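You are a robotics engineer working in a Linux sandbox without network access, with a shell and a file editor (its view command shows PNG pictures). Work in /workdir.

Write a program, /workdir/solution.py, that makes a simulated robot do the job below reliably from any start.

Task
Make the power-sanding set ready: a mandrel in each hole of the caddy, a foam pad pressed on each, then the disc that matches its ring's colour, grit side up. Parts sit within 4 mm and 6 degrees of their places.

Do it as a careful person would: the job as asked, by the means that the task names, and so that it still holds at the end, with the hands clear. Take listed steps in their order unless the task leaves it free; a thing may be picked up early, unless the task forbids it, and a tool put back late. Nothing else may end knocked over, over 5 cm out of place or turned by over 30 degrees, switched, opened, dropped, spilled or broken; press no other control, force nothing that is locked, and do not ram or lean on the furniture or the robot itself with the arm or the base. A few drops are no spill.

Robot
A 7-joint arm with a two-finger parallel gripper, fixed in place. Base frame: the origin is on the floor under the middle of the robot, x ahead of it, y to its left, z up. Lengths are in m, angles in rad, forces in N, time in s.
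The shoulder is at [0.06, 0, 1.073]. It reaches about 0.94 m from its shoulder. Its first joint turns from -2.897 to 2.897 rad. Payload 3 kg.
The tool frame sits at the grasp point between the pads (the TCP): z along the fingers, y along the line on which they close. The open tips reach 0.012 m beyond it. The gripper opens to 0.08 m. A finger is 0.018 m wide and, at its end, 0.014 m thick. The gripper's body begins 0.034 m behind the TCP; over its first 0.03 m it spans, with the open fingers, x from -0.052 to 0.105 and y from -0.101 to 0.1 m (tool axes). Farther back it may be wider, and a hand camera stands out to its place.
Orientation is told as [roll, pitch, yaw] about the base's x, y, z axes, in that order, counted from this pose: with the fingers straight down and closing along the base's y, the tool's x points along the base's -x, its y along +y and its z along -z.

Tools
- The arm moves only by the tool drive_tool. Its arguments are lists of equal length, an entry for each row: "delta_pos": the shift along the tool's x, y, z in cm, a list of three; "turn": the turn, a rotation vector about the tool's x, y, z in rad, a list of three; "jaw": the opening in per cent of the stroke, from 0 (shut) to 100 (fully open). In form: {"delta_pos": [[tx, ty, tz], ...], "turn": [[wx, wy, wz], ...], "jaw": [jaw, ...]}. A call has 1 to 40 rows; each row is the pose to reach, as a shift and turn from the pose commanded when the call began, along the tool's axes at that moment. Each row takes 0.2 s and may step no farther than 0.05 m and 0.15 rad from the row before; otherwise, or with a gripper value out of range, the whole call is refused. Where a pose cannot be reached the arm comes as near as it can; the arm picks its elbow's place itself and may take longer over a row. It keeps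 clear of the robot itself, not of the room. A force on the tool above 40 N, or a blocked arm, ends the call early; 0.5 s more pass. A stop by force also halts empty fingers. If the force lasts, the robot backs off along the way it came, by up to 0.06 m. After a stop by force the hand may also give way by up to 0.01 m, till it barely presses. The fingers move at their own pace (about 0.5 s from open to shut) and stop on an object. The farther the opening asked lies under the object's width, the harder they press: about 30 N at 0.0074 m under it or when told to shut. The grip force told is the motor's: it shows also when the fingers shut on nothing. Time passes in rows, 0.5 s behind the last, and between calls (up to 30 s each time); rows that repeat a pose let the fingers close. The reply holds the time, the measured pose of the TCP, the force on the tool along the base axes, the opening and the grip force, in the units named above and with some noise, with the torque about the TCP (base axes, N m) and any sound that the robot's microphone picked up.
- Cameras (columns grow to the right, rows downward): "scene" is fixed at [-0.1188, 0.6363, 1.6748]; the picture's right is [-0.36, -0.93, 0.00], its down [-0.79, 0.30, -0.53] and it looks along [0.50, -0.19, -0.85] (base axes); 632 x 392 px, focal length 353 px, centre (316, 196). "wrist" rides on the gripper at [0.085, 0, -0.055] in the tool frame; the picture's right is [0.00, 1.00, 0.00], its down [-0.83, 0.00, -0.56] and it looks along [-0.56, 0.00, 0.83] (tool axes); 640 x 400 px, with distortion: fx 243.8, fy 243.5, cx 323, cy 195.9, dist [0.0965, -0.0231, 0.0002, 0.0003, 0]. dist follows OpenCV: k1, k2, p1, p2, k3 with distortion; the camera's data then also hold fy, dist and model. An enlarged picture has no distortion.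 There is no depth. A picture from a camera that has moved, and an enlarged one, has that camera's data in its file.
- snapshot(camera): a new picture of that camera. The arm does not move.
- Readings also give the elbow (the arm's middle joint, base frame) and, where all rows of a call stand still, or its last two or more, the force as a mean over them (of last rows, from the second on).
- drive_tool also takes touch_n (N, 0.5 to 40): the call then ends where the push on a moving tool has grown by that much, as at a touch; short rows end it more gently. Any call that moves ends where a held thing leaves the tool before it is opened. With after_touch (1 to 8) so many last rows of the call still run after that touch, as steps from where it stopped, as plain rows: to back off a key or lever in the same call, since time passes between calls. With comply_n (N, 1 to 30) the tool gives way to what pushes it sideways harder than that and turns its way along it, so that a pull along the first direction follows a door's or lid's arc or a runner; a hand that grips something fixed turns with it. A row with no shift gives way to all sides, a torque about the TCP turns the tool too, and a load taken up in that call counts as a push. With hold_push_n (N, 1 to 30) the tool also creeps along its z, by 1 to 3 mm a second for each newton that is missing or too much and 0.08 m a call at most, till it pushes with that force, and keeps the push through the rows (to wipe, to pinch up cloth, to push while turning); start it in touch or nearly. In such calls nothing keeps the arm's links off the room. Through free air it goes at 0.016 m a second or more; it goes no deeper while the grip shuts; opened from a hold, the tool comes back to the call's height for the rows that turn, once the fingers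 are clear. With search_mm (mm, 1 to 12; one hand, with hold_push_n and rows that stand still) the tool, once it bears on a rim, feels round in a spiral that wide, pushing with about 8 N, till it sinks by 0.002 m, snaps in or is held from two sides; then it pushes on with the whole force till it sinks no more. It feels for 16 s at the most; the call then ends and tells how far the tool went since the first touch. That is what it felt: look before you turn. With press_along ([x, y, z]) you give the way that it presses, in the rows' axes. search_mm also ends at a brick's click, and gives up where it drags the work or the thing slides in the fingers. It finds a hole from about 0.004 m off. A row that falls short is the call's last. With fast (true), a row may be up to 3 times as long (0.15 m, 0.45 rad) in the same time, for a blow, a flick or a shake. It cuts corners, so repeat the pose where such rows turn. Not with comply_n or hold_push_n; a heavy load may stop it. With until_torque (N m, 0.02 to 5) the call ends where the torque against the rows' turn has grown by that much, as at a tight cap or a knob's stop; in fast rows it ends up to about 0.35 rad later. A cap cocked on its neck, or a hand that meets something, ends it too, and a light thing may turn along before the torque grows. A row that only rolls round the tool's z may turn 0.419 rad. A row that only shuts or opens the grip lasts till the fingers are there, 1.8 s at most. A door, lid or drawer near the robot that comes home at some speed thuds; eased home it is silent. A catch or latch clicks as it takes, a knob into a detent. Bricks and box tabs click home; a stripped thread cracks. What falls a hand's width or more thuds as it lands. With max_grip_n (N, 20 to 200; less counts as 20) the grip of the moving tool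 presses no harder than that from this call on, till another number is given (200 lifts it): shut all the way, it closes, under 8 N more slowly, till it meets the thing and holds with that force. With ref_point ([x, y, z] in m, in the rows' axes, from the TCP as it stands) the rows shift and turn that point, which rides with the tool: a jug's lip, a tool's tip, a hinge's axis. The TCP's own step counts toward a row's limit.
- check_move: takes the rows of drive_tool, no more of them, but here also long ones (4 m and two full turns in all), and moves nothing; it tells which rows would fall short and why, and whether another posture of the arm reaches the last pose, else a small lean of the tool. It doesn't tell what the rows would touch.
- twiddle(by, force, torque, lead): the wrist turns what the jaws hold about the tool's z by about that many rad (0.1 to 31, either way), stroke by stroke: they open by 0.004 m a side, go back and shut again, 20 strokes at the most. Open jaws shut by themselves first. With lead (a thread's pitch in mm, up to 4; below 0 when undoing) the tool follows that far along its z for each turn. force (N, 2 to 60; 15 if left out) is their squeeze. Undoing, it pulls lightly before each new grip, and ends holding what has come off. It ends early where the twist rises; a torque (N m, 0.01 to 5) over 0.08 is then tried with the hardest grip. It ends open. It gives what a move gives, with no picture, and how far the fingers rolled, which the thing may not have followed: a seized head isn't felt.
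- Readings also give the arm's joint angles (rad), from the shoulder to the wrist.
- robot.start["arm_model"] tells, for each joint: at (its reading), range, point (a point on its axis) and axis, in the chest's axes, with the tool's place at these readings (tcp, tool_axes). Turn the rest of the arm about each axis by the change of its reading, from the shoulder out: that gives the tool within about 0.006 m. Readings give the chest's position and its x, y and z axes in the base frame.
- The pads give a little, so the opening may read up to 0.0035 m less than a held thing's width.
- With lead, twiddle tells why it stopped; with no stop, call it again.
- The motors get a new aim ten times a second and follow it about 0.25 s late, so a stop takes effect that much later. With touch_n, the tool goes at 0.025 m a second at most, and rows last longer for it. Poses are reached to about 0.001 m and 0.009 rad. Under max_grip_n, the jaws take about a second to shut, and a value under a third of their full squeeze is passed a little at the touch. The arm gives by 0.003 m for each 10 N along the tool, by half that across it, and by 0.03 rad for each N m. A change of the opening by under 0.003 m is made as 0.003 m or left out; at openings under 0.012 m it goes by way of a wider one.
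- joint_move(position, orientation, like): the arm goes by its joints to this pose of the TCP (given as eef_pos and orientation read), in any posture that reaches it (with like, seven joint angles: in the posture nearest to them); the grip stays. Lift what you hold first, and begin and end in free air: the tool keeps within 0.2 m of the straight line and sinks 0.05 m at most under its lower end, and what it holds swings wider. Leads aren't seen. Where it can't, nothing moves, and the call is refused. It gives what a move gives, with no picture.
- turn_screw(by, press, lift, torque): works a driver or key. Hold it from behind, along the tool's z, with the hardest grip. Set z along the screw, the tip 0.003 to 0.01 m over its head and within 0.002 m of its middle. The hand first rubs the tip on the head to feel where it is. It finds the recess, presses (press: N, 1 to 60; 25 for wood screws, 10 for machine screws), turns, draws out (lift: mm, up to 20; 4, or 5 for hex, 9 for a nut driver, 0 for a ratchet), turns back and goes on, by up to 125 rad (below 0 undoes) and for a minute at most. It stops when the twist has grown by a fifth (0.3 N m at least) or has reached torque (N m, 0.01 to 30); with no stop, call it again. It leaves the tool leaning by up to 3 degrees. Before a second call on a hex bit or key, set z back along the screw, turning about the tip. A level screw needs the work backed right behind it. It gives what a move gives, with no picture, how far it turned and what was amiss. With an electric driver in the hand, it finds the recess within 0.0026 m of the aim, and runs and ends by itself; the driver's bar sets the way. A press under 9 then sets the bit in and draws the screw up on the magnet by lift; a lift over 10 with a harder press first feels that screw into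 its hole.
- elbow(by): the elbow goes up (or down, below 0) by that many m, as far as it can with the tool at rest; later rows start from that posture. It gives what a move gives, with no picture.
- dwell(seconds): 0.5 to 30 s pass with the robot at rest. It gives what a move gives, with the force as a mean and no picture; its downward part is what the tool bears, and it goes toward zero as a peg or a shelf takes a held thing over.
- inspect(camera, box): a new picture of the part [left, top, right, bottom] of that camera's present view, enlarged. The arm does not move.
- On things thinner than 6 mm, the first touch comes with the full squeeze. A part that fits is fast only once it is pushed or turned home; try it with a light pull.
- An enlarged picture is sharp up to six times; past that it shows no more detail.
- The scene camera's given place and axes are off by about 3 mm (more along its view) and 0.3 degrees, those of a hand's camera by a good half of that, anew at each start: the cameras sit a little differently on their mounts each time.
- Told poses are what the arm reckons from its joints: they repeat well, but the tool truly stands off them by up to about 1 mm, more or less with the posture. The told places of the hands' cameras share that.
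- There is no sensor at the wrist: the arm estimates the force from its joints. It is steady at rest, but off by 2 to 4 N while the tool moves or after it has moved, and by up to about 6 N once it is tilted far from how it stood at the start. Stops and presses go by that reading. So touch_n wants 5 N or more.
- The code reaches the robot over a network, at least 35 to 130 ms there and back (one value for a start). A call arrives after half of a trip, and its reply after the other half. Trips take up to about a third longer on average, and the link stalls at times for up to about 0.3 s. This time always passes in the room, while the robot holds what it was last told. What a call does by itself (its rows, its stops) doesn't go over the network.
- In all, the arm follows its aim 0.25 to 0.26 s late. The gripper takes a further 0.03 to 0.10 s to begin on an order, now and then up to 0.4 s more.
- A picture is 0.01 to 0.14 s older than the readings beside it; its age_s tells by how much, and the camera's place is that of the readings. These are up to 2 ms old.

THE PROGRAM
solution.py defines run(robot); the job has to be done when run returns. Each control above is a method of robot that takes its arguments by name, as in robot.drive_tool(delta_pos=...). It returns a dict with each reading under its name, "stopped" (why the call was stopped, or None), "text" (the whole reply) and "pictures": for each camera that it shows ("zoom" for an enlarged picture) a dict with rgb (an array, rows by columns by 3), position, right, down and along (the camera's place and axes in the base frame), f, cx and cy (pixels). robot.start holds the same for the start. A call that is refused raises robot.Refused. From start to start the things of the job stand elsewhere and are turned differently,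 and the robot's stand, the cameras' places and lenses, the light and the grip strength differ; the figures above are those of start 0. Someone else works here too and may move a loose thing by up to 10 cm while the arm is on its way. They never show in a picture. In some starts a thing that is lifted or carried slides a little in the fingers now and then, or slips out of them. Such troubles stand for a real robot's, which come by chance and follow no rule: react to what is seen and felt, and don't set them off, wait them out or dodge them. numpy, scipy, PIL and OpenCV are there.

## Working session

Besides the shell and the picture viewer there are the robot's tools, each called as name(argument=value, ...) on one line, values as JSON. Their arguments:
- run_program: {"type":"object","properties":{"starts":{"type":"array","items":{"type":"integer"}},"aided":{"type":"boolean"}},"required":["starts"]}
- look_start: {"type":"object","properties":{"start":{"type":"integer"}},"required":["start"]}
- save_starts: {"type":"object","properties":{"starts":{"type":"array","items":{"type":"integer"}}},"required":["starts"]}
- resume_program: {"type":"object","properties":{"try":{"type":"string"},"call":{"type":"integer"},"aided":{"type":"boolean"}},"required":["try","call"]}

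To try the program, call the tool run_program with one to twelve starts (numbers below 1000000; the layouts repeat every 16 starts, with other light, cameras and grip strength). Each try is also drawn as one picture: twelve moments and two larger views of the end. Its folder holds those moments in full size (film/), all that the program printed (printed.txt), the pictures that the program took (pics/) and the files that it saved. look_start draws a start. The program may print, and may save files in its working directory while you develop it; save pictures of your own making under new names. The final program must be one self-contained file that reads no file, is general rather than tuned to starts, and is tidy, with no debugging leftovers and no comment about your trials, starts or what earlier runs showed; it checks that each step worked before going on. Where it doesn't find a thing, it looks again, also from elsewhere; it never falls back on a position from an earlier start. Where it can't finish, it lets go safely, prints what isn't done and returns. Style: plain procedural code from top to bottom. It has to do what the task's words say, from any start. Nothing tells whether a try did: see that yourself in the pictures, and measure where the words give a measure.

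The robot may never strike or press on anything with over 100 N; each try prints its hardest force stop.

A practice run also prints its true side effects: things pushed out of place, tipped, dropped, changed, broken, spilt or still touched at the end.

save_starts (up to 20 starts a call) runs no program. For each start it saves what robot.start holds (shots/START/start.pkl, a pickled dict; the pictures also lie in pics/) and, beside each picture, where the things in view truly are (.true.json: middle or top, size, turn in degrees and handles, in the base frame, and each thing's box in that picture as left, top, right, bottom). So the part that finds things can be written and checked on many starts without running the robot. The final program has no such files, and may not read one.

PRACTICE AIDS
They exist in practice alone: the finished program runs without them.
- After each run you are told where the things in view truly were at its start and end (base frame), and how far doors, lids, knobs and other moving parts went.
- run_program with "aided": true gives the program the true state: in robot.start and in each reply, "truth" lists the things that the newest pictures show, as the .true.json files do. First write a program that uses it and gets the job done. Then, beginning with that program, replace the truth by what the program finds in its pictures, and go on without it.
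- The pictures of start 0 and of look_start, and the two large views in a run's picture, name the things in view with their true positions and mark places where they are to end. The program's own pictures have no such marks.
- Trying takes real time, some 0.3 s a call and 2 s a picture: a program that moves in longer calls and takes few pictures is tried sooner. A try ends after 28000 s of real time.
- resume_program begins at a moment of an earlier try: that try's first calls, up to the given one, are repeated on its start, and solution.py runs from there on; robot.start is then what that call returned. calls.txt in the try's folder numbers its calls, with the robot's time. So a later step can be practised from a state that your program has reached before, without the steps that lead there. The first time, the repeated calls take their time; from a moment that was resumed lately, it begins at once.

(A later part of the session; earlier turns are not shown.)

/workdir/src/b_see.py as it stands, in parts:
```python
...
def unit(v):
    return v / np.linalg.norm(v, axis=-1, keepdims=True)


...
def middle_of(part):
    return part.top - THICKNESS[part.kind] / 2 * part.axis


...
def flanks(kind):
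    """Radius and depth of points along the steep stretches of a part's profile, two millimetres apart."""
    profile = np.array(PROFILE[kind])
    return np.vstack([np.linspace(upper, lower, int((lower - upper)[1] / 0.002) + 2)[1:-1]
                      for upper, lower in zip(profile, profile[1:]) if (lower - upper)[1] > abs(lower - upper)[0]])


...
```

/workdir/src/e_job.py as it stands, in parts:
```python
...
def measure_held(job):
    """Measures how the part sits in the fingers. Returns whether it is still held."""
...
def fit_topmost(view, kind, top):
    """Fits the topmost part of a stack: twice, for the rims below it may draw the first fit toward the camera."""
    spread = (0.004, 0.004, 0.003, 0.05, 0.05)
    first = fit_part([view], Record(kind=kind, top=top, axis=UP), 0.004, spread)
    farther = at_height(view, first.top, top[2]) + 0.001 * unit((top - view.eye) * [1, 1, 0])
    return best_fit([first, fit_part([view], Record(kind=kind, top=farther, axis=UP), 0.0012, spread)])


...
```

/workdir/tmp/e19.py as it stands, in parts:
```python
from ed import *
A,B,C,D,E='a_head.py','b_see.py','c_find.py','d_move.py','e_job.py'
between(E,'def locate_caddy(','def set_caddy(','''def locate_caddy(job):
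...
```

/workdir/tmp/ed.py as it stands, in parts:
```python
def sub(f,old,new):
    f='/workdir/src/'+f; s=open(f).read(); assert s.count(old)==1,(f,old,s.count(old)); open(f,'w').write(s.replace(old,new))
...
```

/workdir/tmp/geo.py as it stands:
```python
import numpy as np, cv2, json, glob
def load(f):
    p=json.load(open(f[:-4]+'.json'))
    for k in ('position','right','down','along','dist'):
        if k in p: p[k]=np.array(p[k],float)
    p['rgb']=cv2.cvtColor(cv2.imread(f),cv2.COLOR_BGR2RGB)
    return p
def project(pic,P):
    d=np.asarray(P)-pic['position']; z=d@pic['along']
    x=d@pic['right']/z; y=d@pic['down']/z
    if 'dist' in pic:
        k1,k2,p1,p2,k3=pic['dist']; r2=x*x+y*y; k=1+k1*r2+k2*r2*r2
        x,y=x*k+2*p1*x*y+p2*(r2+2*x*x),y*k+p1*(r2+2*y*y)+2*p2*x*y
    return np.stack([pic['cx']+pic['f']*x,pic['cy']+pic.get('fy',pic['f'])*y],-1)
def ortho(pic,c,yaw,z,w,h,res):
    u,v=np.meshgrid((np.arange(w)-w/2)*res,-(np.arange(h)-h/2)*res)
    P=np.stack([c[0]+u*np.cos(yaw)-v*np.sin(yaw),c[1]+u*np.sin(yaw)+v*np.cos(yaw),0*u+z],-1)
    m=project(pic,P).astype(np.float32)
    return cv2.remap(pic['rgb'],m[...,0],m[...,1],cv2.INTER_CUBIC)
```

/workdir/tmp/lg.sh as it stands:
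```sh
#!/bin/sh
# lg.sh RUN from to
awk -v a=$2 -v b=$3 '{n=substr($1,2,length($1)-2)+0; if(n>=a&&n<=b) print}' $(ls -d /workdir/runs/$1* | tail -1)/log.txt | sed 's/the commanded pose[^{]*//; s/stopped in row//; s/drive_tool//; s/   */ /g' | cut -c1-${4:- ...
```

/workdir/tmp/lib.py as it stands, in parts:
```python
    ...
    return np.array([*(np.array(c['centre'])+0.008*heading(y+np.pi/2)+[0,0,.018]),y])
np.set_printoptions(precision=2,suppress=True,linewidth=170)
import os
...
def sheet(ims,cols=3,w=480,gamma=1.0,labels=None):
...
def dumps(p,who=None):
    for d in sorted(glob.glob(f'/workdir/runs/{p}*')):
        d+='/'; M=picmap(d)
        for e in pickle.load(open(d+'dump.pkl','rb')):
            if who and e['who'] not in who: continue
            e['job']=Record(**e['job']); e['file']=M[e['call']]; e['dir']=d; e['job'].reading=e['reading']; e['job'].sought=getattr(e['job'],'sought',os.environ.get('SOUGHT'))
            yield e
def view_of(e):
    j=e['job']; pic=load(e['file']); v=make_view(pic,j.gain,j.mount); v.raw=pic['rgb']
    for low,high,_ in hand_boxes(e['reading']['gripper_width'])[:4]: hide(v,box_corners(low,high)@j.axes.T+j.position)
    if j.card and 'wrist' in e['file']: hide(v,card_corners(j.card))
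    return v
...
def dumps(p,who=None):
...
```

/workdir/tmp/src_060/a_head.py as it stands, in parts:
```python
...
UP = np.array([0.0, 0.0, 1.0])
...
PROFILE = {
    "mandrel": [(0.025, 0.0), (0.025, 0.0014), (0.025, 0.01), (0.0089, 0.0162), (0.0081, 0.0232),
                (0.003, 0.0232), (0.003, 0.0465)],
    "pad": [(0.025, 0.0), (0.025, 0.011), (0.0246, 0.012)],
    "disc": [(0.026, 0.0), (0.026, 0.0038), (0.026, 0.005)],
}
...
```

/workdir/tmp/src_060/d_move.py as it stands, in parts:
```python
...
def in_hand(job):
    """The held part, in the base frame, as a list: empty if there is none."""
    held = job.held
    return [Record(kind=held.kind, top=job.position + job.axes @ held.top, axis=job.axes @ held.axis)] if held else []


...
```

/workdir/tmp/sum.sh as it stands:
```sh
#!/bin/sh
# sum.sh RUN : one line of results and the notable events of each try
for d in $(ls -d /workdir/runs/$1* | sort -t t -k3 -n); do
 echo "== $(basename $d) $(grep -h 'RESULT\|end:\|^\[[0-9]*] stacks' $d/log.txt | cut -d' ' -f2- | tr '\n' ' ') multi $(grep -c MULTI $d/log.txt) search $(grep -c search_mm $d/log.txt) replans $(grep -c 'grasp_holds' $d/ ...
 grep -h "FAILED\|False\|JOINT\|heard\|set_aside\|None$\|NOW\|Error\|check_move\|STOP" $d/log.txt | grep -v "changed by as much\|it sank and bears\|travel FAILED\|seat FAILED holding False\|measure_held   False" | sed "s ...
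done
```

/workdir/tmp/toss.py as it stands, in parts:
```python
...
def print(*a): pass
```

```bash
cd /workdir/tmp; cat > t60.py <<'E'
from lib import *
import lib,copy
from multiprocessing import Pool
VAR={'base':PROFILE['pad'],'r2515':[(0.02515,0.0),(0.02515,0.011),(0.02475,0.012)],'r253':[(0.0253,0.0),(0.0253,0.011),(0.0249,0.012)],
 'low25':[(0.025,0.0),(0.025,0.011),(0.025,0.012)],'thick':[(0.025,0.0),(0.025,0.0115),(0.025,0.0125)]}
def one(run):
    out=[]; E=list(dumps(run))
    for i,e in enumerate(E[:-6]):
        if [x['who'] for x in E[i:i+7]]==['reach_for','measure_held','seat','measure_seat','measure_held','measure_held','is_seated'] and E[i+1]['job'].held.kind=='pad':
            V={k:view_of(E[i+k]) for k in (1,4,5,6)}; row=[]
            def true(e,pos):
                c=[np.array(t['centre']) for t in e['truth'] if t['name']=='foam pad' and np.linalg.norm((t['centre']-pos)[:2])<.02]
                return c[0] if c else None
            j5=E[i+5]['job']; t5=true(E[i+5],j5.position); t6=true(E[i+6],j5.position)
            if t5 is None or t6 is None: continue
            y=unit(j5.axes[:,1]*[1,1,0]); F=np.array([np.cross(UP,y),y,UP])
            for name,prof in VAR.items():
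                PROFILE['pad']=prof; flanks.cache_clear(); held=copy.deepcopy(E[i+1]['job'].held)
                for k in (1,4,5):
                    j=copy.copy(E[i+k]['job']); j.held=held; lib.look=lambda *a:V[k]; lib.stay=lambda *a:None
                    measure_held(j)
                f=fit_topmost(V[6],'pad',t6+.005*UP)
                row.append([*(F@(middle_of(in_hand(j)[0])-t5)*1e3),*(F@(middle_of(f)-t6)*1e3),f.share])
            out.append(row)
    return out
if __name__=='__main__':
    R=np.array(sum(Pool(2).map(one,[os.path.basename(d) for d in glob.glob('/workdir/runs/061*')]),[]))
    for k,n in enumerate(VAR): print(n,len(R),R[:,k].mean(0),R[:,k].std(0))
E
time python3 t60.py
```

```text
base 61 [ 1.1   0.04 -0.37  0.6  -0.04 -0.54  0.94] [0.65 0.75 0.59 0.62 0.69 0.42 0.03]
r2515 61 [ 1.03  0.04 -0.36  0.14 -0.05 -1.14  0.94] [0.65 0.75 0.6  0.63 0.7  0.41 0.03]
r253 61 [ 0.98  0.04 -0.34 -0.31 -0.05 -1.73  0.94] [0.66 0.75 0.59 0.64 0.7  0.42 0.03]
low25 61 [ 0.62  0.03 -0.46  0.22 -0.05 -0.62  0.95] [0.64 0.75 0.57 0.63 0.7  0.41 0.02]
thick 61 [ 0.15  0.04 -0.62 -0.05 -0.05 -0.82  0.93] [0.7  0.75 0.57 0.64 0.7  0.41 0.02]
real	0m38.941s
user	1m13.433s
sys	0m0.251s
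```

```bash
cd /workdir/tmp; python3 - <<'E'
s=open('t60.py').read()
a=s.index('VAR='); b=s.index('def one')
s=s[:a]+"VAR={'%.1f %.1f %.1f'%(a,b,r):[(0.025,0.0),(0.025,a/1e3),(r/1e3,b/1e3)] for a,b,r in [(11,12.4,25),(11.3,12.3,25),(10.8,12.2,25),(11.5,12.5,24.8),(11,12,25.3)]}\n"+s[b:]
s=s.replace("f.share])","f.share,lib.SH[-1]])").replace("def one(run):","lib.SH=[]\n_bf=lib.best_fit\ndef bf(x):\n    r=_bf(x); lib.SH.append(r.share); return r\nlib.best_fit=bf\ndef one(run):").replace("f=fit_topmost(V[6],'pad',t6+.005*UP)","sh=lib.SH[-1]; f=fit_topmost(V[6],'pad',t6+.005*UP); lib.SH.append(sh)").replace("precision=2","precision=3")
s=s.replace("if __name__","np.set_printoptions(precision=3)\nif __name__")
open('t60.py','w').write(s)
E
python3 t60.py
```

```text
11.0 12.4 25.0 61 [ 0.199  0.034 -0.634 -0.001 -0.054 -0.793  0.919  0.942] [0.686 0.754 0.58  0.636 0.696 0.41  0.02  0.025]
11.3 12.3 25.0 61 [ 0.244  0.032 -0.638  0.05  -0.054 -0.752  0.939  0.941] [0.684 0.754 0.576 0.635 0.696 0.409 0.019 0.025]
10.8 12.2 25.0 61 [ 0.357  0.032 -0.594  0.11  -0.053 -0.708  0.926  0.955] [0.661 0.754 0.572 0.633 0.696 0.408 0.02  0.02 ]
11.5 12.5 24.8 61 [ 0.425  0.031 -0.514  0.266 -0.051 -0.546  0.948  0.913] [0.683 0.755 0.591 0.644 0.695 0.417 0.03  0.039]
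11.0 12.0 25.3 61 [-0.098  0.035 -0.896 -0.245 -0.06  -1.047  0.842  0.913] [0.657 0.757 0.577 0.629 0.7   0.412 0.042 0.046]
```

```bash
cd /workdir/tmp; python3 - <<'E'
from ed import *
sub('a_head.py','(0.025, 0.011), (0.0246, 0.012)]','(0.025, 0.011), (0.025, 0.0123)]')
E
cd ..; ./build.sh dev
```

```text
1870 solution.py
```

run_program(starts=[2010,2011,2012,2013,2014,2015,2016,2017,2018,2020,2022,2023], aided=true)

```text
start 2010: the program ran to its end; ended at 886 s after 786 calls; force stops 0; side effects: none; picture: runs/062_start2010/film.png
truly, at the start (base frame, m): mandrel caddy middle [0.341, 0.383, 0.758], turned -57.0 degrees; sanding mandrel middle [0.054, 0.642, 0.763], turned 161.0 degrees; foam pad middle [0.389, 0.171, 0.755], turned -132.0 degrees; abrasive disc middle [0.649, 0.284, 0.76], turned -45.0 degrees; sanding mandrel middle [0.082, 0.448, 0.763], turned 134.0 degrees; foam pad middle [0.472, 0.111, 0.755], turned 9.0 degrees; abrasive disc middle [0.537, 0.288, 0.76], turned -45.0 degrees; sanding mandrel middle [0.229, 0.713, 0.772], turned 85.0 degrees; foam pad middle [0.495, 0.228, 0.755], turned -139.0 degrees; abrasive disc middle [0.707, 0.226, 0.76], turned -45.0 degrees; sanding mandrel middle [0.026, 0.515, 0.763], turned -2.0 degrees; foam pad middle [0.568, -0.022, 0.746], turned -90.0 degrees; abrasive disc middle [0.653, 0.173, 0.76], turned -45.0 degrees; sanding mandrel middle [0.167, 0.77, 0.763], turned -106.0 degrees; foam pad middle [0.573, 0.147, 0.755], turned 33.0 degrees; abrasive disc middle [0.595, 0.231, 0.76], turned -45.0 degrees
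truly, at the end (base frame, m): mandrel caddy middle [0.341, 0.383, 0.758], turned -57.0 degrees; sanding mandrel middle [0.309, 0.362, 0.776], turned 123.0 degrees; foam pad middle [0.386, 0.413, 0.805], turned -107.0 degrees; abrasive disc middle [0.342, 0.48, 0.813], turned -23.0 degrees; sanding mandrel middle [0.431, 0.346, 0.776], turned 89.0 degrees; foam pad middle [0.431, 0.346, 0.805], turned 31.0 degrees; abrasive disc middle [0.386, 0.414, 0.813], turned -53.0 degrees; sanding mandrel middle [0.342, 0.48, 0.776], turned 69.0 degrees; foam pad middle [0.342, 0.48, 0.805], turned -114.0 degrees; abrasive disc middle [0.429, 0.346, 0.814], turned -8.0 degrees; sanding mandrel middle [0.265, 0.429, 0.776], turned -54.0 degrees; foam pad middle [0.354, 0.296, 0.805], turned -54.0 degrees; abrasive disc middle [0.266, 0.43, 0.814], turned 1.0 degrees; sanding mandrel middle [0.353, 0.295, 0.776], turned -146.0 degrees; foam pad middle [0.265, 0.429, 0.805], turned 64.0 degrees; abrasive disc middle [0.31, 0.362, 0.813], turned 4.0 degrees

start 2011: the program ran to its end; ended at 1119 s after 981 calls; force stops 0; side effects: none; picture: runs/062_start2011/film.png
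truly, at the start (base frame, m): mandrel caddy middle [0.355, 0.405, 0.758], turned -54.0 degrees; sanding mandrel middle [0.034, 0.626, 0.763], turned 42.0 degrees; foam pad middle [0.437, 0.184, 0.755], turned -47.0 degrees; abrasive disc middle [0.659, 0.281, 0.76], turned -47.0 degrees; sanding mandrel middle [0.109, 0.486, 0.772], turned 26.0 degrees; foam pad middle [0.488, 0.037, 0.752], turned -49.0 degrees; abrasive disc middle [0.548, 0.288, 0.76], turned -47.0 degrees; sanding mandrel middle [0.085, 0.72, 0.763], turned 148.0 degrees; foam pad middle [0.488, 0.246, 0.755], turned 14.0 degrees; abrasive disc middle [0.716, 0.221, 0.76], turned -47.0 degrees; sanding mandrel middle [0.203, 0.568, 0.772], turned -45.0 degrees; foam pad middle [0.361, 0.169, 0.752], turned -143.0 degrees; abrasive disc middle [0.66, 0.169, 0.76], turned -47.0 degrees; sanding mandrel middle [0.199, 0.692, 0.772], turned -45.0 degrees; foam pad middle [0.549, 0.177, 0.755], turned -47.0 degrees; abrasive disc middle [0.604, 0.229, 0.76], turned -47.0 degrees
truly, at the end (base frame, m): mandrel caddy middle [0.355, 0.405, 0.758], turned -54.0 degrees; sanding mandrel middle [0.324, 0.384, 0.776], turned 6.0 degrees; foam pad middle [0.279, 0.451, 0.805], turned -20.0 degrees; abrasive disc middle [0.353, 0.503, 0.814], turned -10.0 degrees; sanding mandrel middle [0.399, 0.437, 0.776], turned -4.0 degrees; foam pad middle [0.4, 0.438, 0.805], turned -10.0 degrees; abrasive disc middle [0.4, 0.438, 0.814], turned -24.0 degrees; sanding mandrel middle [0.371, 0.318, 0.776], turned 112.0 degrees; foam pad middle [0.446, 0.373, 0.805], turned 31.0 degrees; abrasive disc middle [0.447, 0.374, 0.814], turned -46.0 degrees; sanding mandrel middle [0.352, 0.502, 0.776], turned -60.0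 degrees; foam pad middle [0.354, 0.503, 0.805], turned -115.0 degrees; abrasive disc middle [0.278, 0.45, 0.814], turned 28.0 degrees; sanding mandrel middle [0.277, 0.449, 0.776], turned -75.0 degrees; foam pad middle [0.325, 0.384, 0.805], turned -37.0 degrees; abrasive disc middle [0.326, 0.384, 0.814], turned -16.0 degrees

start 2012: the program ran to its end; ended at 802 s after 736 calls; force stops 0; side effects: none; picture: runs/062_start2012/film.png
truly, at the start (base frame, m): mandrel caddy middle [0.39, 0.399, 0.758], turned -47.0 degrees; sanding mandrel middle [0.201, 0.603, 0.772], turned -172.0 degrees; foam pad middle [0.466, 0.199, 0.755], turned 165.0 degrees; abrasive disc middle [0.708, 0.298, 0.76], turned -44.0 degrees; sanding mandrel middle [0.159, 0.451, 0.763], turned 178.0 degrees; foam pad middle [0.558, 0.121, 0.755], turned -108.0 degrees; abrasive disc middle [0.596, 0.3, 0.76], turned -44.0 degrees; sanding mandrel middle [0.122, 0.704, 0.763], turned 36.0 degrees; foam pad middle [0.615, 0.04, 0.755], turned 129.0 degrees; abrasive disc middle [0.767, 0.242, 0.76], turned -44.0 degrees; sanding mandrel middle [0.284, 0.576, 0.772], turned -44.0 degrees; foam pad middle [0.525, 0.269, 0.755], turned -57.0 degrees; abrasive disc middle [0.715, 0.187, 0.76], turned -44.0 degrees; sanding mandrel middle [0.195, 0.776, 0.763], turned -124.0 degrees; foam pad middle [0.603, 0.189, 0.755], turned -44.0 degrees; abrasive disc middle [0.655, 0.244, 0.76], turned -44.0 degrees
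truly, at the end (base frame, m): mandrel caddy middle [0.39, 0.4, 0.758], turned -47.0 degrees; sanding mandrel middle [0.308, 0.433, 0.776], turned 173.0 degrees; foam pad middle [0.43, 0.437, 0.805], turned -176.0 degrees; abrasive disc middle [0.376, 0.496, 0.814], turned -14.0 degrees; sanding mandrel middle [0.485, 0.377, 0.776], turned 140.0 degrees; foam pad middle [0.308, 0.433, 0.805], turned -91.0 degrees; abrasive disc middle [0.43, 0.437, 0.814], turned -44.0 degrees; sanding mandrel middle [0.363, 0.374, 0.776], turned 64.0 degrees; foam pad middle [0.416, 0.316, 0.805], turned -177.0 degrees; abrasive disc middle [0.485, 0.378, 0.814], turned -44.0 degrees; sanding mandrel middle [0.43, 0.436, 0.776], turned -69.0 degrees; foam pad middle [0.375, 0.495, 0.805], turned -43.0 degrees; abrasive disc middle [0.308, 0.433, 0.814], turned 1.0 degrees; sanding mandrel middle [0.417, 0.315, 0.776], turned 169.0 degrees; foam pad middle [0.484, 0.378, 0.805], turned -25.0 degrees; abrasive disc middle [0.363, 0.375, 0.813], turned -36.0 degrees

start 2013: the program ran to its end; ended at 860 s after 736 calls; force stops 0; side effects: none; picture: runs/062_start2013/film.png
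truly, at the start (base frame, m): mandrel caddy middle [0.452, 0.45, 0.758], turned 39.0 degrees; sanding mandrel middle [0.256, 0.827, 0.763], turned 115.0 degrees; foam pad middle [0.511, 0.19, 0.755], turned 144.0 degrees; abrasive disc middle [0.755, 0.32, 0.76], turned -45.0 degrees; foam pad middle [0.616, 0.129, 0.755], turned -109.0 degrees; abrasive disc middle [0.643, 0.324, 0.76], turned -45.0 degrees; foam pad middle [0.658, 0.055, 0.755], turned -149.0 degrees; abrasive disc middle [0.813, 0.262, 0.76], turned -45.0 degrees; foam pad middle [0.544, 0.28, 0.755], turned 24.0 degrees; abrasive disc middle [0.759, 0.208, 0.76], turned -45.0 degrees; foam pad middle [0.697, 0.165, 0.755], turned 108.0 degrees; abrasive disc middle [0.701, 0.266, 0.76], turned -45.0 degrees; sanding mandrel middle [0.414, 0.792, 0.763], turned -142.0 degrees; foam pad middle [0.778, 0.119, 0.746], turned 104.0 degrees; abrasive disc middle [0.697, 0.378, 0.76], turned -45.0 degrees; pads and discs board middle [0.67, 0.235, 0.749], turned -45.0 degrees
truly, at the end (base frame, m): mandrel caddy middle [0.452, 0.45, 0.758], turned 39.0 degrees; sanding mandrel middle [0.418, 0.492, 0.776], turned 71.0 degrees; foam pad middle [0.418, 0.493, 0.805], turned 178.0 degrees; abrasive disc middle [0.356, 0.443, 0.814], turned -25.0 degrees; sanding mandrel middle [0.476, 0.421, 0.776], turned 77.0 degrees; foam pad middle [0.476, 0.422, 0.805], turned -98.0 degrees; abrasive disc middle [0.418, 0.493, 0.813], turned -23.0 degrees; sanding mandrel middle [0.356, 0.442, 0.776], turned -179.0 degrees; foam pad middle [0.413, 0.371, 0.805], turned -169.0 degrees; abrasive disc middle [0.48, 0.542, 0.814], turned -15.0 degrees; sanding mandrel middle [0.538, 0.471, 0.776], turned 122.0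 degrees; foam pad middle [0.538, 0.472, 0.805], turned 41.0 degrees; abrasive disc middle [0.414, 0.369, 0.814], turned -15.0 degrees; sanding mandrel middle [0.414, 0.371, 0.776], turned 36.0 degrees; foam pad middle [0.355, 0.443, 0.805], turned 146.0 degrees; abrasive disc middle [0.475, 0.421, 0.814], turned -45.0 degrees

start 2014: the program ran to its end; ended at 1095 s after 781 calls; force stops 0; side effects: none; picture: runs/062_start2014/film.png
truly, at the start (base frame, m): mandrel caddy middle [0.676, 0.028, 0.758], turned -88.0 degrees; sanding mandrel middle [0.589, 0.447, 0.763], turned 105.0 degrees; foam pad middle [0.515, -0.137, 0.752], turned -41.0 degrees; abrasive disc middle [0.81, -0.258, 0.76], turned -90.0 degrees; sanding mandrel middle [0.622, 0.211, 0.772], turned -4.0 degrees; foam pad middle [0.539, -0.415, 0.746], turned 106.0 degrees; abrasive disc middle [0.734, -0.176, 0.76], turned -90.0 degrees; sanding mandrel middle [0.702, 0.345, 0.772], turned -90.0 degrees; foam pad middle [0.582, -0.34, 0.755], turned -90.0 degrees; abrasive disc middle [0.81, -0.34, 0.76], turned -90.0 degrees; sanding mandrel middle [0.533, 0.238, 0.763], turned -126.0 degrees; foam pad middle [0.658, -0.176, 0.755], turned -90.0 degrees; abrasive disc middle [0.734, -0.34, 0.76], turned -90.0 degrees; sanding mandrel middle [0.697, 0.442, 0.763], turned -127.0 degrees; foam pad middle [0.721, -0.416, 0.746], turned -76.0 degrees; abrasive disc middle [0.734, -0.258, 0.76], turned -90.0 degrees
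truly, at the end (base frame, m): mandrel caddy middle [0.676, 0.028, 0.758], turned -88.0 degrees; sanding mandrel middle [0.638, 0.026, 0.776], turned 66.0 degrees; foam pad middle [0.73, 0.031, 0.805], turned 25.0 degrees; abrasive disc middle [0.81, -0.258, 0.76], turned -90.0 degrees; sanding mandrel middle [0.733, -0.05, 0.776], turned -26.0 degrees; foam pad middle [0.638, 0.027, 0.805], turned 172.0 degrees; abrasive disc middle [0.734, -0.176, 0.76], turned -90.0 degrees; sanding mandrel middle [0.635, 0.106, 0.776], turned -134.0 degrees; foam pad middle [0.635, 0.106, 0.805], turned -44.0 degrees; abrasive disc middle [0.81, -0.34, 0.76], turned -90.0 degrees; sanding mandrel middle [0.73, 0.03, 0.776], turned -147.0 degrees; foam pad middle [0.734, -0.05, 0.805], turned -74.0 degrees; abrasive disc middle [0.734, -0.34, 0.76], turned -90.0 degrees; sanding mandrel middle [0.642, -0.054, 0.776], turned -165.0 degrees; foam pad middle [0.727, 0.112, 0.805], turned -39.0 degrees; abrasive disc middle [0.734, -0.258, 0.76], turned -90.0 degrees
Not done: the red ring lacks its disc.
Not done: the yellow ring lacks its disc.
Not done: the green ring lacks its disc.
Not done: the blue ring lacks its disc.
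Not done: the purple ring lacks its disc.
Not done: the white ring lacks its disc.

start 2015: the program ran to its end; ended at 840 s after 754 calls; force stops 0; side effects: none; picture: runs/062_start2015/film.png
truly, at the start (base frame, m): mandrel caddy middle [0.625, -0.059, 0.758], turned -177.0 degrees; sanding mandrel middle [0.541, 0.36, 0.763], turned -111.0 degrees; foam pad middle [0.471, -0.251, 0.753], turned -47.0 degrees; abrasive disc middle [0.76, -0.358, 0.76], turned -90.0 degrees; sanding mandrel middle [0.48, 0.197, 0.763], turned 95.0 degrees; foam pad middle [0.532, -0.358, 0.755], turned -90.0 degrees; abrasive disc middle [0.684, -0.276, 0.76], turned -90.0 degrees; sanding mandrel middle [0.66, 0.227, 0.772], turned -93.0 degrees; foam pad middle [0.465, -0.483, 0.752], turned 111.0 degrees; abrasive disc middle [0.76, -0.44, 0.76], turned -90.0 degrees; sanding mandrel middle [0.611, 0.097, 0.772], turned 102.0 degrees; foam pad middle [0.608, -0.276, 0.755], turned -90.0 degrees; abrasive disc middle [0.684, -0.44, 0.76], turned -90.0 degrees; sanding mandrel middle [0.719, 0.341, 0.763], turned -173.0 degrees; foam pad middle [0.608, -0.358, 0.755], turned -90.0 degrees; abrasive disc middle [0.684, -0.358, 0.76], turned -90.0 degrees
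truly, at the end (base frame, m): mandrel caddy middle [0.625, -0.059, 0.758], turned -177.0 degrees; sanding mandrel middle [0.544, -0.025, 0.776], turned -156.0 degrees; abrasive disc middle [0.709, -0.11, 0.814], turned -90.0 degrees; sanding mandrel middle [0.624, -0.022, 0.776], turned 59.0 degrees; foam pad middle [0.625, -0.022, 0.805], turned -72.0 degrees; abrasive disc middle [0.629, -0.114, 0.814], turned -90.0 degrees; sanding mandrel middle [0.628, -0.114, 0.776], turned -124.0 degrees; foam pad middle [0.709, -0.11, 0.805], turned 154.0 degrees; abrasive disc middle [0.548, -0.118, 0.814], turned -165.0 degrees; sanding mandrel middle [0.708, -0.11, 0.776], turned 87.0 degrees; foam pad middle [0.704, -0.018, 0.805], turned -75.0 degrees; abrasive disc middle [0.704, -0.019, 0.814], turned -75.0 degrees; sanding mandrel middle [0.548, -0.117, 0.776], turned 150.0 degrees; foam pad middle [0.549, -0.118, 0.805], turned -69.0 degrees; abrasive disc middle [0.625, -0.021, 0.814], turned -89.0 degrees; sanding mandrel middle [0.704, -0.018, 0.776], turned -30.0 degrees

start 2016: the program ran to its end; ended at 1027 s after 827 calls; force stops 0; side effects: none; picture: runs/062_start2016/film.png
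truly, at the start (base frame, m): mandrel caddy middle [0.469, 0.53, 0.758], turned -45.0 degrees; sanding mandrel middle [0.178, 0.798, 0.763], turned 35.0 degrees; foam pad middle [0.464, 0.301, 0.751], turned -124.0 degrees; abrasive disc middle [0.755, 0.39, 0.76], turned -45.0 degrees; sanding mandrel middle [0.307, 0.619, 0.772], turned -126.0 degrees; foam pad middle [0.594, 0.229, 0.755], turned -45.0 degrees; abrasive disc middle [0.643, 0.395, 0.76], turned -45.0 degrees; sanding mandrel middle [0.101, 0.711, 0.763], turned -108.0 degrees; foam pad middle [0.652, 0.171, 0.755], turned -45.0 degrees; abrasive disc middle [0.813, 0.332, 0.76], turned -45.0 degrees; sanding mandrel middle [0.258, 0.49, 0.763], turned -148.0 degrees; foam pad middle [0.535, 0.266, 0.755], turned 130.0 degrees; abrasive disc middle [0.759, 0.279, 0.76], turned -45.0 degrees; sanding mandrel middle [0.269, 0.784, 0.772], turned -50.0 degrees; foam pad middle [0.648, 0.283, 0.755], turned -45.0 degrees; abrasive disc middle [0.701, 0.337, 0.76], turned -45.0 degrees
truly, at the end (base frame, m): mandrel caddy middle [0.469, 0.531, 0.758], turned -45.0 degrees; sanding mandrel middle [0.499, 0.448, 0.776], turned -70.0 degrees; foam pad middle [0.508, 0.569, 0.805], turned -111.0 degrees; abrasive disc middle [0.451, 0.626, 0.814], turned -45.0 degrees; sanding mandrel middle [0.451, 0.626, 0.776], turned -135.0 degrees; foam pad middle [0.443, 0.505, 0.805], turned -42.0 degrees; abrasive disc middle [0.508, 0.569, 0.814], turned -37.0 degrees; sanding mandrel middle [0.386, 0.56, 0.776], turned -139.0 degrees; foam pad middle [0.499, 0.448, 0.805], turned -16.0 degrees; abrasive disc middle [0.566, 0.512, 0.814], turned -37.0 degrees; sanding mandrel middle [0.508, 0.569, 0.776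], turned 151.0 degrees; foam pad middle [0.565, 0.513, 0.805], turned 145.0 degrees; abrasive disc middle [0.386, 0.56, 0.814], turned -15.0 degrees; sanding mandrel middle [0.564, 0.512, 0.776], turned -78.0 degrees; foam pad middle [0.386, 0.56, 0.805], turned -22.0 degrees; abrasive disc middle [0.442, 0.505, 0.813], turned -37.0 degrees

start 2017: the program ran to its end; ended at 891 s after 772 calls; force stops 0; side effects: none; picture: runs/062_start2017/film.png
truly, at the start (base frame, m): mandrel caddy middle [0.43, 0.32, 0.758], turned -45.0 degrees; sanding mandrel middle [0.285, 0.556, 0.772], turned -155.0 degrees; foam pad middle [0.549, 0.171, 0.755], turned 5.0 degrees; abrasive disc middle [0.72, 0.214, 0.76], turned -45.0 degrees; sanding mandrel middle [0.182, 0.418, 0.772], turned -165.0 degrees; foam pad middle [0.52, 0.018, 0.755], turned -169.0 degrees; abrasive disc middle [0.608, 0.218, 0.76], turned -45.0 degrees; sanding mandrel middle [0.103, 0.603, 0.763], turned -69.0 degrees; foam pad middle [0.624, -0.1, 0.746], turned -41.0 degrees; abrasive disc middle [0.778, 0.156, 0.76], turned -45.0 degrees; sanding mandrel middle [0.327, 0.484, 0.772], turned -59.0 degrees; foam pad middle [0.419, 0.13, 0.746], turned -59.0 degrees; abrasive disc middle [0.724, 0.102, 0.76], turned -45.0 degrees; sanding mandrel middle [0.184, 0.647, 0.763], turned -152.0 degrees; foam pad middle [0.612, 0.106, 0.755], turned -45.0 degrees; abrasive disc middle [0.666, 0.16, 0.76], turned -45.0 degrees
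truly, at the end (base frame, m): mandrel caddy middle [0.43, 0.32, 0.758], turned -45.0 degrees; sanding mandrel middle [0.469, 0.358, 0.776], turned 160.0 degrees; foam pad middle [0.411, 0.415, 0.805], turned 39.0 degrees; abrasive disc middle [0.412, 0.415, 0.814], turned -15.0 degrees; sanding mandrel middle [0.412, 0.415, 0.776], turned 172.0 degrees; foam pad middle [0.347, 0.351, 0.805], turned -102.0 degrees; abrasive disc middle [0.469, 0.357, 0.814], turned -29.0 degrees; sanding mandrel middle [0.403, 0.293, 0.776], turned -137.0 degrees; foam pad middle [0.404, 0.293, 0.805], turned -19.0 degrees; abrasive disc middle [0.526, 0.302, 0.814], turned -15.0 degrees; sanding mandrel middle [0.525, 0.302, 0.776], turned -90.0 degrees; foam pad middle [0.469, 0.358, 0.805], turned -22.0 degrees; abrasive disc middle [0.347, 0.35, 0.814], turned -30.0 degrees; sanding mandrel middle [0.347, 0.35, 0.776], turned -176.0 degrees; foam pad middle [0.461, 0.237, 0.805], turned 37.0 degrees; abrasive disc middle [0.404, 0.294, 0.814], turned -37.0 degrees

start 2018: the program ran to its end; ended at 850 s after 751 calls; force stops 0; side effects: none; picture: runs/062_start2018/film.png
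truly, at the start (base frame, m): mandrel caddy middle [0.514, 0.403, 0.758], turned 45.0 degrees; foam pad middle [0.526, 0.169, 0.746], turned 57.0 degrees; abrasive disc middle [0.826, 0.249, 0.76], turned -45.0 degrees; sanding mandrel middle [0.225, 0.436, 0.763], turned 73.0 degrees; foam pad middle [0.676, 0.057, 0.755], turned 22.0 degrees; abrasive disc middle [0.714, 0.253, 0.76], turned -45.0 degrees; sanding mandrel middle [0.326, 0.746, 0.763], turned -84.0 degrees; foam pad middle [0.726, -0.047, 0.752], turned 26.0 degrees; abrasive disc middle [0.884, 0.191, 0.76], turned -45.0 degrees; sanding mandrel middle [0.331, 0.345, 0.763], turned -37.0 degrees; foam pad middle [0.597, 0.202, 0.754], turned -142.0 degrees; abrasive disc middle [0.83, 0.138, 0.76], turned -45.0 degrees; sanding mandrel middle [0.376, 0.656, 0.772], turned -45.0 degrees; foam pad middle [0.718, 0.142, 0.755], turned -45.0 degrees; abrasive disc middle [0.772, 0.195, 0.76], turned -45.0 degrees; sanding mandrel middle [0.44, 0.593, 0.772], turned -45.0 degrees
truly, at the end (base frame, m): mandrel caddy middle [0.514, 0.403, 0.758], turned 45.0 degrees; sanding mandrel middle [0.485, 0.319, 0.776], turned -15.0 degrees; foam pad middle [0.485, 0.319, 0.805], turned 11.0 degrees; abrasive disc middle [0.421, 0.384, 0.814], turned -37.0 degrees; sanding mandrel middle [0.476, 0.441, 0.776], turned 43.0 degrees; foam pad middle [0.42, 0.385, 0.805], turned 52.0 degrees; abrasive disc middle [0.477, 0.441, 0.814], turned -22.0 degrees; sanding mandrel middle [0.42, 0.385, 0.776], turned -91.0 degrees; foam pad middle [0.533, 0.498, 0.805], turned 80.0 degrees; abrasive disc middle [0.534, 0.497, 0.814], turned -38.0 degrees; sanding mandrel middle [0.533, 0.498, 0.776], turned -30.0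 degrees; foam pad middle [0.542, 0.376, 0.805], turned -117.0 degrees; abrasive disc middle [0.485, 0.32, 0.814], turned -22.0 degrees; sanding mandrel middle [0.598, 0.433, 0.776], turned -69.0 degrees; foam pad middle [0.477, 0.442, 0.805], turned -45.0 degrees; abrasive disc middle [0.542, 0.376, 0.814], turned -45.0 degrees

start 2020: the program ran to its end; ended at 806 s after 738 calls; force stops 0; side effects: none; picture: runs/062_start2020/film.png
truly, at the start (base frame, m): mandrel caddy middle [0.479, 0.303, 0.758], turned 140.0 degrees; sanding mandrel middle [0.314, 0.728, 0.763], turned -10.0 degrees; foam pad middle [0.569, 0.103, 0.754], turned 38.0 degrees; abrasive disc middle [0.826, 0.249, 0.76], turned -45.0 degrees; sanding mandrel middle [0.387, 0.509, 0.772], turned 156.0 degrees; foam pad middle [0.665, 0.088, 0.755], turned -45.0 degrees; abrasive disc middle [0.714, 0.253, 0.76], turned -45.0 degrees; sanding mandrel middle [0.257, 0.649, 0.763], turned -58.0 degrees; foam pad middle [0.724, -0.066, 0.746], turned 150.0 degrees; abrasive disc middle [0.884, 0.191, 0.76], turned -45.0 degrees; sanding mandrel middle [0.175, 0.488, 0.763], turned -70.0 degrees; foam pad middle [0.684, 0.0, 0.755], turned -51.0 degrees; abrasive disc middle [0.83, 0.138, 0.76], turned -45.0 degrees; sanding mandrel middle [0.398, 0.669, 0.772], turned -44.0 degrees; foam pad middle [0.718, 0.142, 0.755], turned -45.0 degrees; abrasive disc middle [0.772, 0.195, 0.76], turned -45.0 degrees
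truly, at the end (base frame, m): mandrel caddy middle [0.479, 0.303, 0.758], turned 140.0 degrees; sanding mandrel middle [0.384, 0.314, 0.776], turned -40.0 degrees; foam pad middle [0.504, 0.333, 0.805], turned 61.0 degrees; abrasive disc middle [0.506, 0.21, 0.813], turned -60.0 degrees; sanding mandrel middle [0.565, 0.281, 0.776], turned 125.0 degrees; foam pad middle [0.442, 0.385, 0.805], turned -13.0 degrees; abrasive disc middle [0.443, 0.262, 0.814], turned -45.0 degrees; sanding mandrel middle [0.445, 0.262, 0.776], turned -73.0 degrees; foam pad middle [0.565, 0.282, 0.805], turned -175.0 degrees; abrasive disc middle [0.383, 0.314, 0.814], turned -82.0 degrees; sanding mandrel middle [0.443, 0.384, 0.776], turned -114.0 degrees; foam pad middle [0.384, 0.314, 0.805], turned 8.0 degrees; abrasive disc middle [0.564, 0.282, 0.813], turned -31.0 degrees; sanding mandrel middle [0.506, 0.21, 0.776], turned -81.0 degrees; foam pad middle [0.506, 0.21, 0.805], turned -30.0 degrees; abrasive disc middle [0.504, 0.334, 0.814], turned -30.0 degrees

start 2022: the program ran to its end; ended at 873 s after 746 calls; force stops 0; side effects: none; picture: runs/062_start2022/film.png
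truly, at the start (base frame, m): mandrel caddy middle [0.304, 0.454, 0.758], turned -127.0 degrees; sanding mandrel middle [0.059, 0.768, 0.763], turned 154.0 degrees; foam pad middle [0.412, 0.245, 0.755], turned -3.0 degrees; abrasive disc middle [0.649, 0.359, 0.76], turned -44.0 degrees; sanding mandrel middle [0.08, 0.539, 0.772], turned 144.0 degrees; foam pad middle [0.486, 0.181, 0.755], turned -16.0 degrees; abrasive disc middle [0.537, 0.361, 0.76], turned -44.0 degrees; sanding mandrel middle [0.122, 0.678, 0.772], turned -47.0 degrees; foam pad middle [0.541, 0.11, 0.755], turned -158.0 degrees; abrasive disc middle [0.708, 0.302, 0.76], turned -44.0 degrees; sanding mandrel middle [0.184, 0.612, 0.772], turned -47.0 degrees; foam pad middle [0.485, 0.306, 0.755], turned -44.0 degrees; abrasive disc middle [0.655, 0.247, 0.76], turned -44.0 degrees; sanding mandrel middle [0.16, 0.854, 0.763], turned 115.0 degrees; foam pad middle [0.544, 0.249, 0.755], turned -44.0 degrees; abrasive disc middle [0.596, 0.304, 0.76], turned -44.0 degrees
truly, at the end (base frame, m): mandrel caddy middle [0.304, 0.454, 0.758], turned -127.0 degrees; sanding mandrel middle [0.3, 0.358, 0.776], turned 124.0 degrees; foam pad middle [0.395, 0.487, 0.805], turned 21.0 degrees; abrasive disc middle [0.395, 0.486, 0.814], turned -21.0 degrees; sanding mandrel middle [0.348, 0.422, 0.776], turned 117.0 degrees; foam pad middle [0.348, 0.423, 0.805], turned 28.0 degrees; abrasive disc middle [0.347, 0.423, 0.814], turned -37.0 degrees; sanding mandrel middle [0.226, 0.413, 0.776], turned -71.0 degrees; foam pad middle [0.299, 0.358, 0.805], turned -114.0 degrees; abrasive disc middle [0.299, 0.358, 0.814], turned -13.0 degrees; sanding mandrel middle [0.274, 0.477, 0.776], turned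 -100.0 degrees; foam pad middle [0.321, 0.541, 0.805], turned -21.0 degrees; abrasive disc middle [0.321, 0.541, 0.813], turned -6.0 degrees; sanding mandrel middle [0.322, 0.541, 0.776], turned 48.0 degrees; foam pad middle [0.274, 0.477, 0.805], turned -37.0 degrees; abrasive disc middle [0.273, 0.477, 0.814], turned -36.0 degrees

start 2023: the program ran to its end; ended at 858 s after 740 calls; force stops 0; side effects: none; picture: runs/062_start2023/film.png
truly, at the start (base frame, m): mandrel caddy middle [0.389, 0.352, 0.758], turned -46.0 degrees; sanding mandrel middle [0.112, 0.521, 0.772], turned -52.0 degrees; foam pad middle [0.433, 0.12, 0.755], turned 49.0 degrees; abrasive disc middle [0.684, 0.249, 0.76], turned -45.0 degrees; sanding mandrel middle [0.16, 0.394, 0.772], turned 11.0 degrees; foam pad middle [0.536, 0.077, 0.755], turned 76.0 degrees; abrasive disc middle [0.573, 0.253, 0.76], turned -45.0 degrees; sanding mandrel middle [0.021, 0.567, 0.763], turned -30.0 degrees; foam pad middle [0.633, -0.021, 0.746], turned 52.0 degrees; abrasive disc middle [0.742, 0.191, 0.76], turned -45.0 degrees; sanding mandrel middle [0.293, 0.513, 0.772], turned -33.0 degrees; foam pad middle [0.519, 0.2, 0.755], turned -45.0 degrees; abrasive disc middle [0.689, 0.137, 0.76], turned -45.0 degrees; sanding mandrel middle [0.149, 0.691, 0.763], turned -27.0 degrees; foam pad middle [0.69, 0.037, 0.746], turned 130.0 degrees; abrasive disc middle [0.631, 0.195, 0.76], turned -45.0 degrees
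truly, at the end (base frame, m): mandrel caddy middle [0.389, 0.352, 0.758], turned -46.0 degrees; sanding mandrel middle [0.306, 0.383, 0.776], turned -82.0 degrees; foam pad middle [0.428, 0.389, 0.805], turned 41.0 degrees; abrasive disc middle [0.371, 0.447, 0.814], turned -15.0 degrees; sanding mandrel middle [0.428, 0.39, 0.776], turned -8.0 degrees; foam pad middle [0.305, 0.383, 0.805], turned 100.0 degrees; abrasive disc middle [0.427, 0.39, 0.814], turned -45.0 degrees; sanding mandrel middle [0.361, 0.326, 0.776], turned -75.0 degrees; foam pad middle [0.372, 0.447, 0.805], turned 104.0 degrees; abrasive disc middle [0.485, 0.333, 0.814], turned -7.0 degrees; sanding mandrel middle [0.484, 0.333, 0.776], turned -63.0 degrees; foam pad middle [0.484, 0.333, 0.805], turned -52.0 degrees; abrasive disc middle [0.305, 0.383, 0.814], turned -29.0 degrees; sanding mandrel middle [0.417, 0.269, 0.776], turned -73.0 degrees; foam pad middle [0.361, 0.325, 0.805], turned 163.0 degrees; abrasive disc middle [0.36, 0.325, 0.813], turned -37.0 degrees
```

```bash
cd /workdir; sed -i 's/| grep -v "changed by as much/| grep -v "held thing left the tool; the commanded pose is now the measured one {} [^]]*\\] 0.03\\|changed by as much/' tmp/sum.sh; tmp/sum.sh 062 150 7
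```

```text
== 062_start2010 stacks [3, 3, 3, 3, 3, 3] end: clock 885.5 cpu 80 RESULT 111 ?12 111 111 0?1 02? worst 1.7 mm 0 deg  multi 24 search 0 replans 0
[259] remeasure False orange 3 views share 0.26 at [567.6, -22.6, 751.3] tilt 0.3 
[259] reach_for False share 0.26 q [0.2, 0.5, -0.3, 2.3, 0.3, 0.4, -1.8]
== 062_start2011 stacks [3, 3, 3, 3, 3, 3] end: clock 1119.0 cpu 93 RESULT 132 022 ?12 243 122 0?? worst 4.0 mm 0 deg  multi 24 search 0 replans 1
[78] JOINT_MOVE [0.78, 0.145, -0.01, 1.696, 0.003, 1.52, -0.003]
[82] remeasure False black 1 views share 0.33 at [433.9, 773.5, 795.1] tilt 135.9 
[686] is_seated False hole 3 share 0.84 off [2.6, 2.0, -0.5] tilt 0.5 ERR [0.7, -0.2, -2.1] truetilt 0
[773] is_seated False hole 3 share 0.84 off [2.2, 2.6, -0.5] tilt 0.5 ERR [0.3, 0.4, -2.1] truetilt 0
[807] is_seated False hole 3 share 0.84 off [2.2, 2.5, -0.5] tilt 0.4 ERR [0.3, 0.3, -2.1] truetilt 0
[841] is_seated False hole 3 share 0.85 off [2.1, 3.0, -0.3] tilt 0.5 ERR [0.2, -0.2, -0.9] truetilt 0
[865] is_seated False hole 3 share 0.85 off [2.3, 3.1, -0.1] tilt 0.4 ERR [0.4, -0.1, -0.7] truetilt 0
== 062_start2012 stacks [3, 3, 3, 3, 3, 3] end: clock 802.3 cpu 62 RESULT ?01 111 201 111 1?1 11? worst 1.6 mm 0 deg  multi 15 search 0 replans 0
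== 062_start2013 stacks [3, 3, 3, 3, 3, 3] end: clock 859.8 cpu 75 RESULT 021 011 1?1 111 121 01? worst 1.6 mm 0 deg  multi 12 search 0 replans 1
== 062_start2014 stacks [2, 2, 2, 2, 2, 2] end: clock 1095.0 cpu 387 RESULT ?2? 01? 01? 11? 10? 1?? worst 2.2 mm 0 deg  multi 16 search 0 replans 0
[488] plan_grasp disc white at [890.7, 138.5, 809.5] tilt 84.2 -> None
[488] reach_for False share 0.64 q [0.4, 0.8, -0.2, 1.1, -0.1, 1.2, -1.8]
[493] remeasure False white 1 views share 0.46 at [950.6, 50.7, 765.2] tilt 85.9 
[495] remeasure False white 1 views share 0.53 at [1104.7, -51.8, 755.5] tilt 143.7 
[501] plan_grasp disc white at [1047.1, -61.2, 765.3] tilt 88.3 -> None
[501] reach_for False share 0.42 q [-0.0, 1.1, -0.1, 1.1, -0.2, 0.4, -2.8]
[505] remeasure False white 1 views share 0.59 at [1053.9, -64.0, 789.8] tilt 91.8 
== 062_start2015 stacks [3, 3, 3, 3, 3, 3] end: clock 840.1 cpu 62 RESULT 122 122 011 ?22 122 1?? worst 2.5 mm 0 deg  multi 21 search 0 replans 0
[249] remeasure False orange 1 views share 0.45 at [618.4, -76.6, 827.0] tilt 37.2 
[375] remeasure False orange 3 views share -0.28 at [608.6, -358.7, 761.9] tilt 0.6 
[375] reach_for False share -0.28 q [-0.6, 0.7, 0.0, 1.8, -0.0, 0.7, -0.8]
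== 062_start2016 stacks [3, 3, 3, 3, 3, 3] end: clock 1026.5 cpu 96 RESULT 0?1 111 112 111 ?11 11? worst 2.4 mm 0 deg  multi 8 search 1 replans 0
[116] STOP drive_tool {'heard': 'thud, thud'} [0.1771, 0.7975, 0.8143] 0.0681
[117] remeasure False black 3 views share 0.31 at [177.9, 798.1, 786.0] tilt 0.5 
[117] reach_for False share 0.31 q [1.0, 1.3, 0.8, 1.0, -0.9, 1.0, -2.6]
[209] seat FAILED holding True at [172.4, 863.8, 792.3]
[214] set_aside at [69.7, 739.9, 822.2]
== 062_start2017 stacks [3, 3, 3, 3, 3, 3] end: clock 890.9 cpu 77 RESULT 011 112 0?1 111 011 ?1? worst 1.5 mm 0 deg  multi 20 search 0 replans 0
== 062_start2018 stacks [3, 3, 3, 3, 3, 3] end: clock 850.0 cpu 85 RESULT 112 011 112 111 011 1?? worst 1.9 mm 0 deg  multi 21 search 0 replans 0
[372] remeasure False orange 3 views share 0.00 at [526.9, 168.5, 751.6] tilt 0.5 
[372] reach_for False share 0.00 q [-0.1, 0.5, 0.4, 2.4, -0.5, 0.4, -1.6]
== 062_start2020 stacks [3, 3, 3, 3, 3, 3] end: clock 805.9 cpu 65 RESULT 001 1?1 111 012 ?12 11? worst 2.0 mm 0 deg  multi 17 search 0 replans 0
== 062_start2022 stacks [3, 3, 3, 3, 3, 3] end: clock 872.7 cpu 71 RESULT ?21 122 101 011 001 0?? worst 1.7 mm 0 deg  multi 22 search 1 replans 0
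== 062_start2023 stacks [3, 3, 3, 3, 3, 3] end: clock 858.1 cpu 77 RESULT ?01 111 112 011 112 1?? worst 2.0 mm 0 deg  multi 18 search 0 replans 0
```

```bash
cd /workdir; grep "study_table\|survey" runs/062_start2014/log.txt | cut -c1-150; tmp/lg.sh 062_start2011 0 1000 150 | grep "hole 3" | cut -c1-140
```

```text
[24] study_table caddy [683.9, 28.6, 775.2, 4751.2] rygbpw card True
[40] survey loose [6, 6, 18] stacks [0, 0, 0, 0, 0, 0] trays 5
[170] measure_seat hole 3 [0.3, 0.1, -0.1]
[184] is_seated True hole 3 share 0.92 off [0.4, 0.3, -0.4] tilt 0.3 ERR [0.5, -0.0, -2.0] truetilt 0
[394] measure_seat hole 3 [0.2, -0.6, -0.0]
[402] is_seated True hole 3 share 0.93 off [1.6, 0.6, 0.1] tilt 0.2 ERR [-0.3, -0.6, -1.0] truetilt 0
[413] is_seated True hole 3 share 0.95 off [1.7, 0.9, 0.0] tilt 0.2 ERR [-0.3, -0.3, -1.1] truetilt 0
[669] measure_seat hole 3 [-0.3, 0.2, 0.1]
[686] is_seated False hole 3 share 0.84 off [2.6, 2.0, -0.5] tilt 0.5 ERR [0.7, -0.2, -2.1] truetilt 0
[701] is_seated True hole 3 share 0.78 off [2.0, 1.9, -0.5] tilt 0.5 ERR [0.1, -0.2, -2.1] truetilt 0
[712] is_seated True hole 3 share 0.79 off [1.7, 2.4, -0.5] tilt 0.5 ERR [-0.2, 0.2, -2.1] truetilt 0
[773] is_seated False hole 3 share 0.84 off [2.2, 2.6, -0.5] tilt 0.5 ERR [0.3, 0.4, -2.1] truetilt 0
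[807] is_seated False hole 3 share 0.84 off [2.2, 2.5, -0.5] tilt 0.4 ERR [0.3, 0.3, -2.1] truetilt 0
[824] measure_seat hole 3 [0.3, 1.2, -0.1]
[841] is_seated False hole 3 share 0.85 off [2.1, 3.0, -0.3] tilt 0.5 ERR [0.2, -0.2, -0.9] truetilt 0
[865] is_seated False hole 3 share 0.85 off [2.3, 3.1, -0.1] tilt 0.4 ERR [0.4, -0.1, -0.7] truetilt 0
[882] measure_seat hole 3 [0.0, 1.3, 0.1]
[899] is_seated False hole 3 share 0.86 off [2.0, 3.0, -0.1] tilt 0.5 ERR [0.1, -0.2, -1.8] truetilt 0
[923] is_seated False hole 3 share 0.86 off [2.0, 3.2, -0.3] tilt 0.5 ERR [0.1, 0.0, -1.9] truetilt 0
[940] measure_seat hole 3 [-0.3, 1.1, 0.2]
[950] is_seated True hole 3 share 0.84 off [1.2, 2.0, -0.3] tilt 0.8 ERR [0.3, -0.2, -1.9] truetilt 0
[961] is_seated True hole 3 share 0.84 off [1.5, 2.2, -0.4] tilt 0.6 ERR [0.6, 0.0, -2.0] truetilt 0
[973] is_seated True hole 3 share 0.88 off [1.3, 2.2, -0.6] tilt 0.4 ERR [0.4, -0.0, -2.2] truetilt 0
```

```bash
cd /workdir/tmp; python3 - <<'E'
from lib import *
E=[e for e in dumps('062_start2014',['overview'])]
print([e['call'] for e in E][:16], E[3]['job'].gain)
E=E[:9]
sheet([view_of(e).raw for e in E],3,440,1.0,[e['call'] for e in E])
E
```

```text
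[5, 9, 28, 31, 34, 37, 40] [0.85 0.85 0.93]
```

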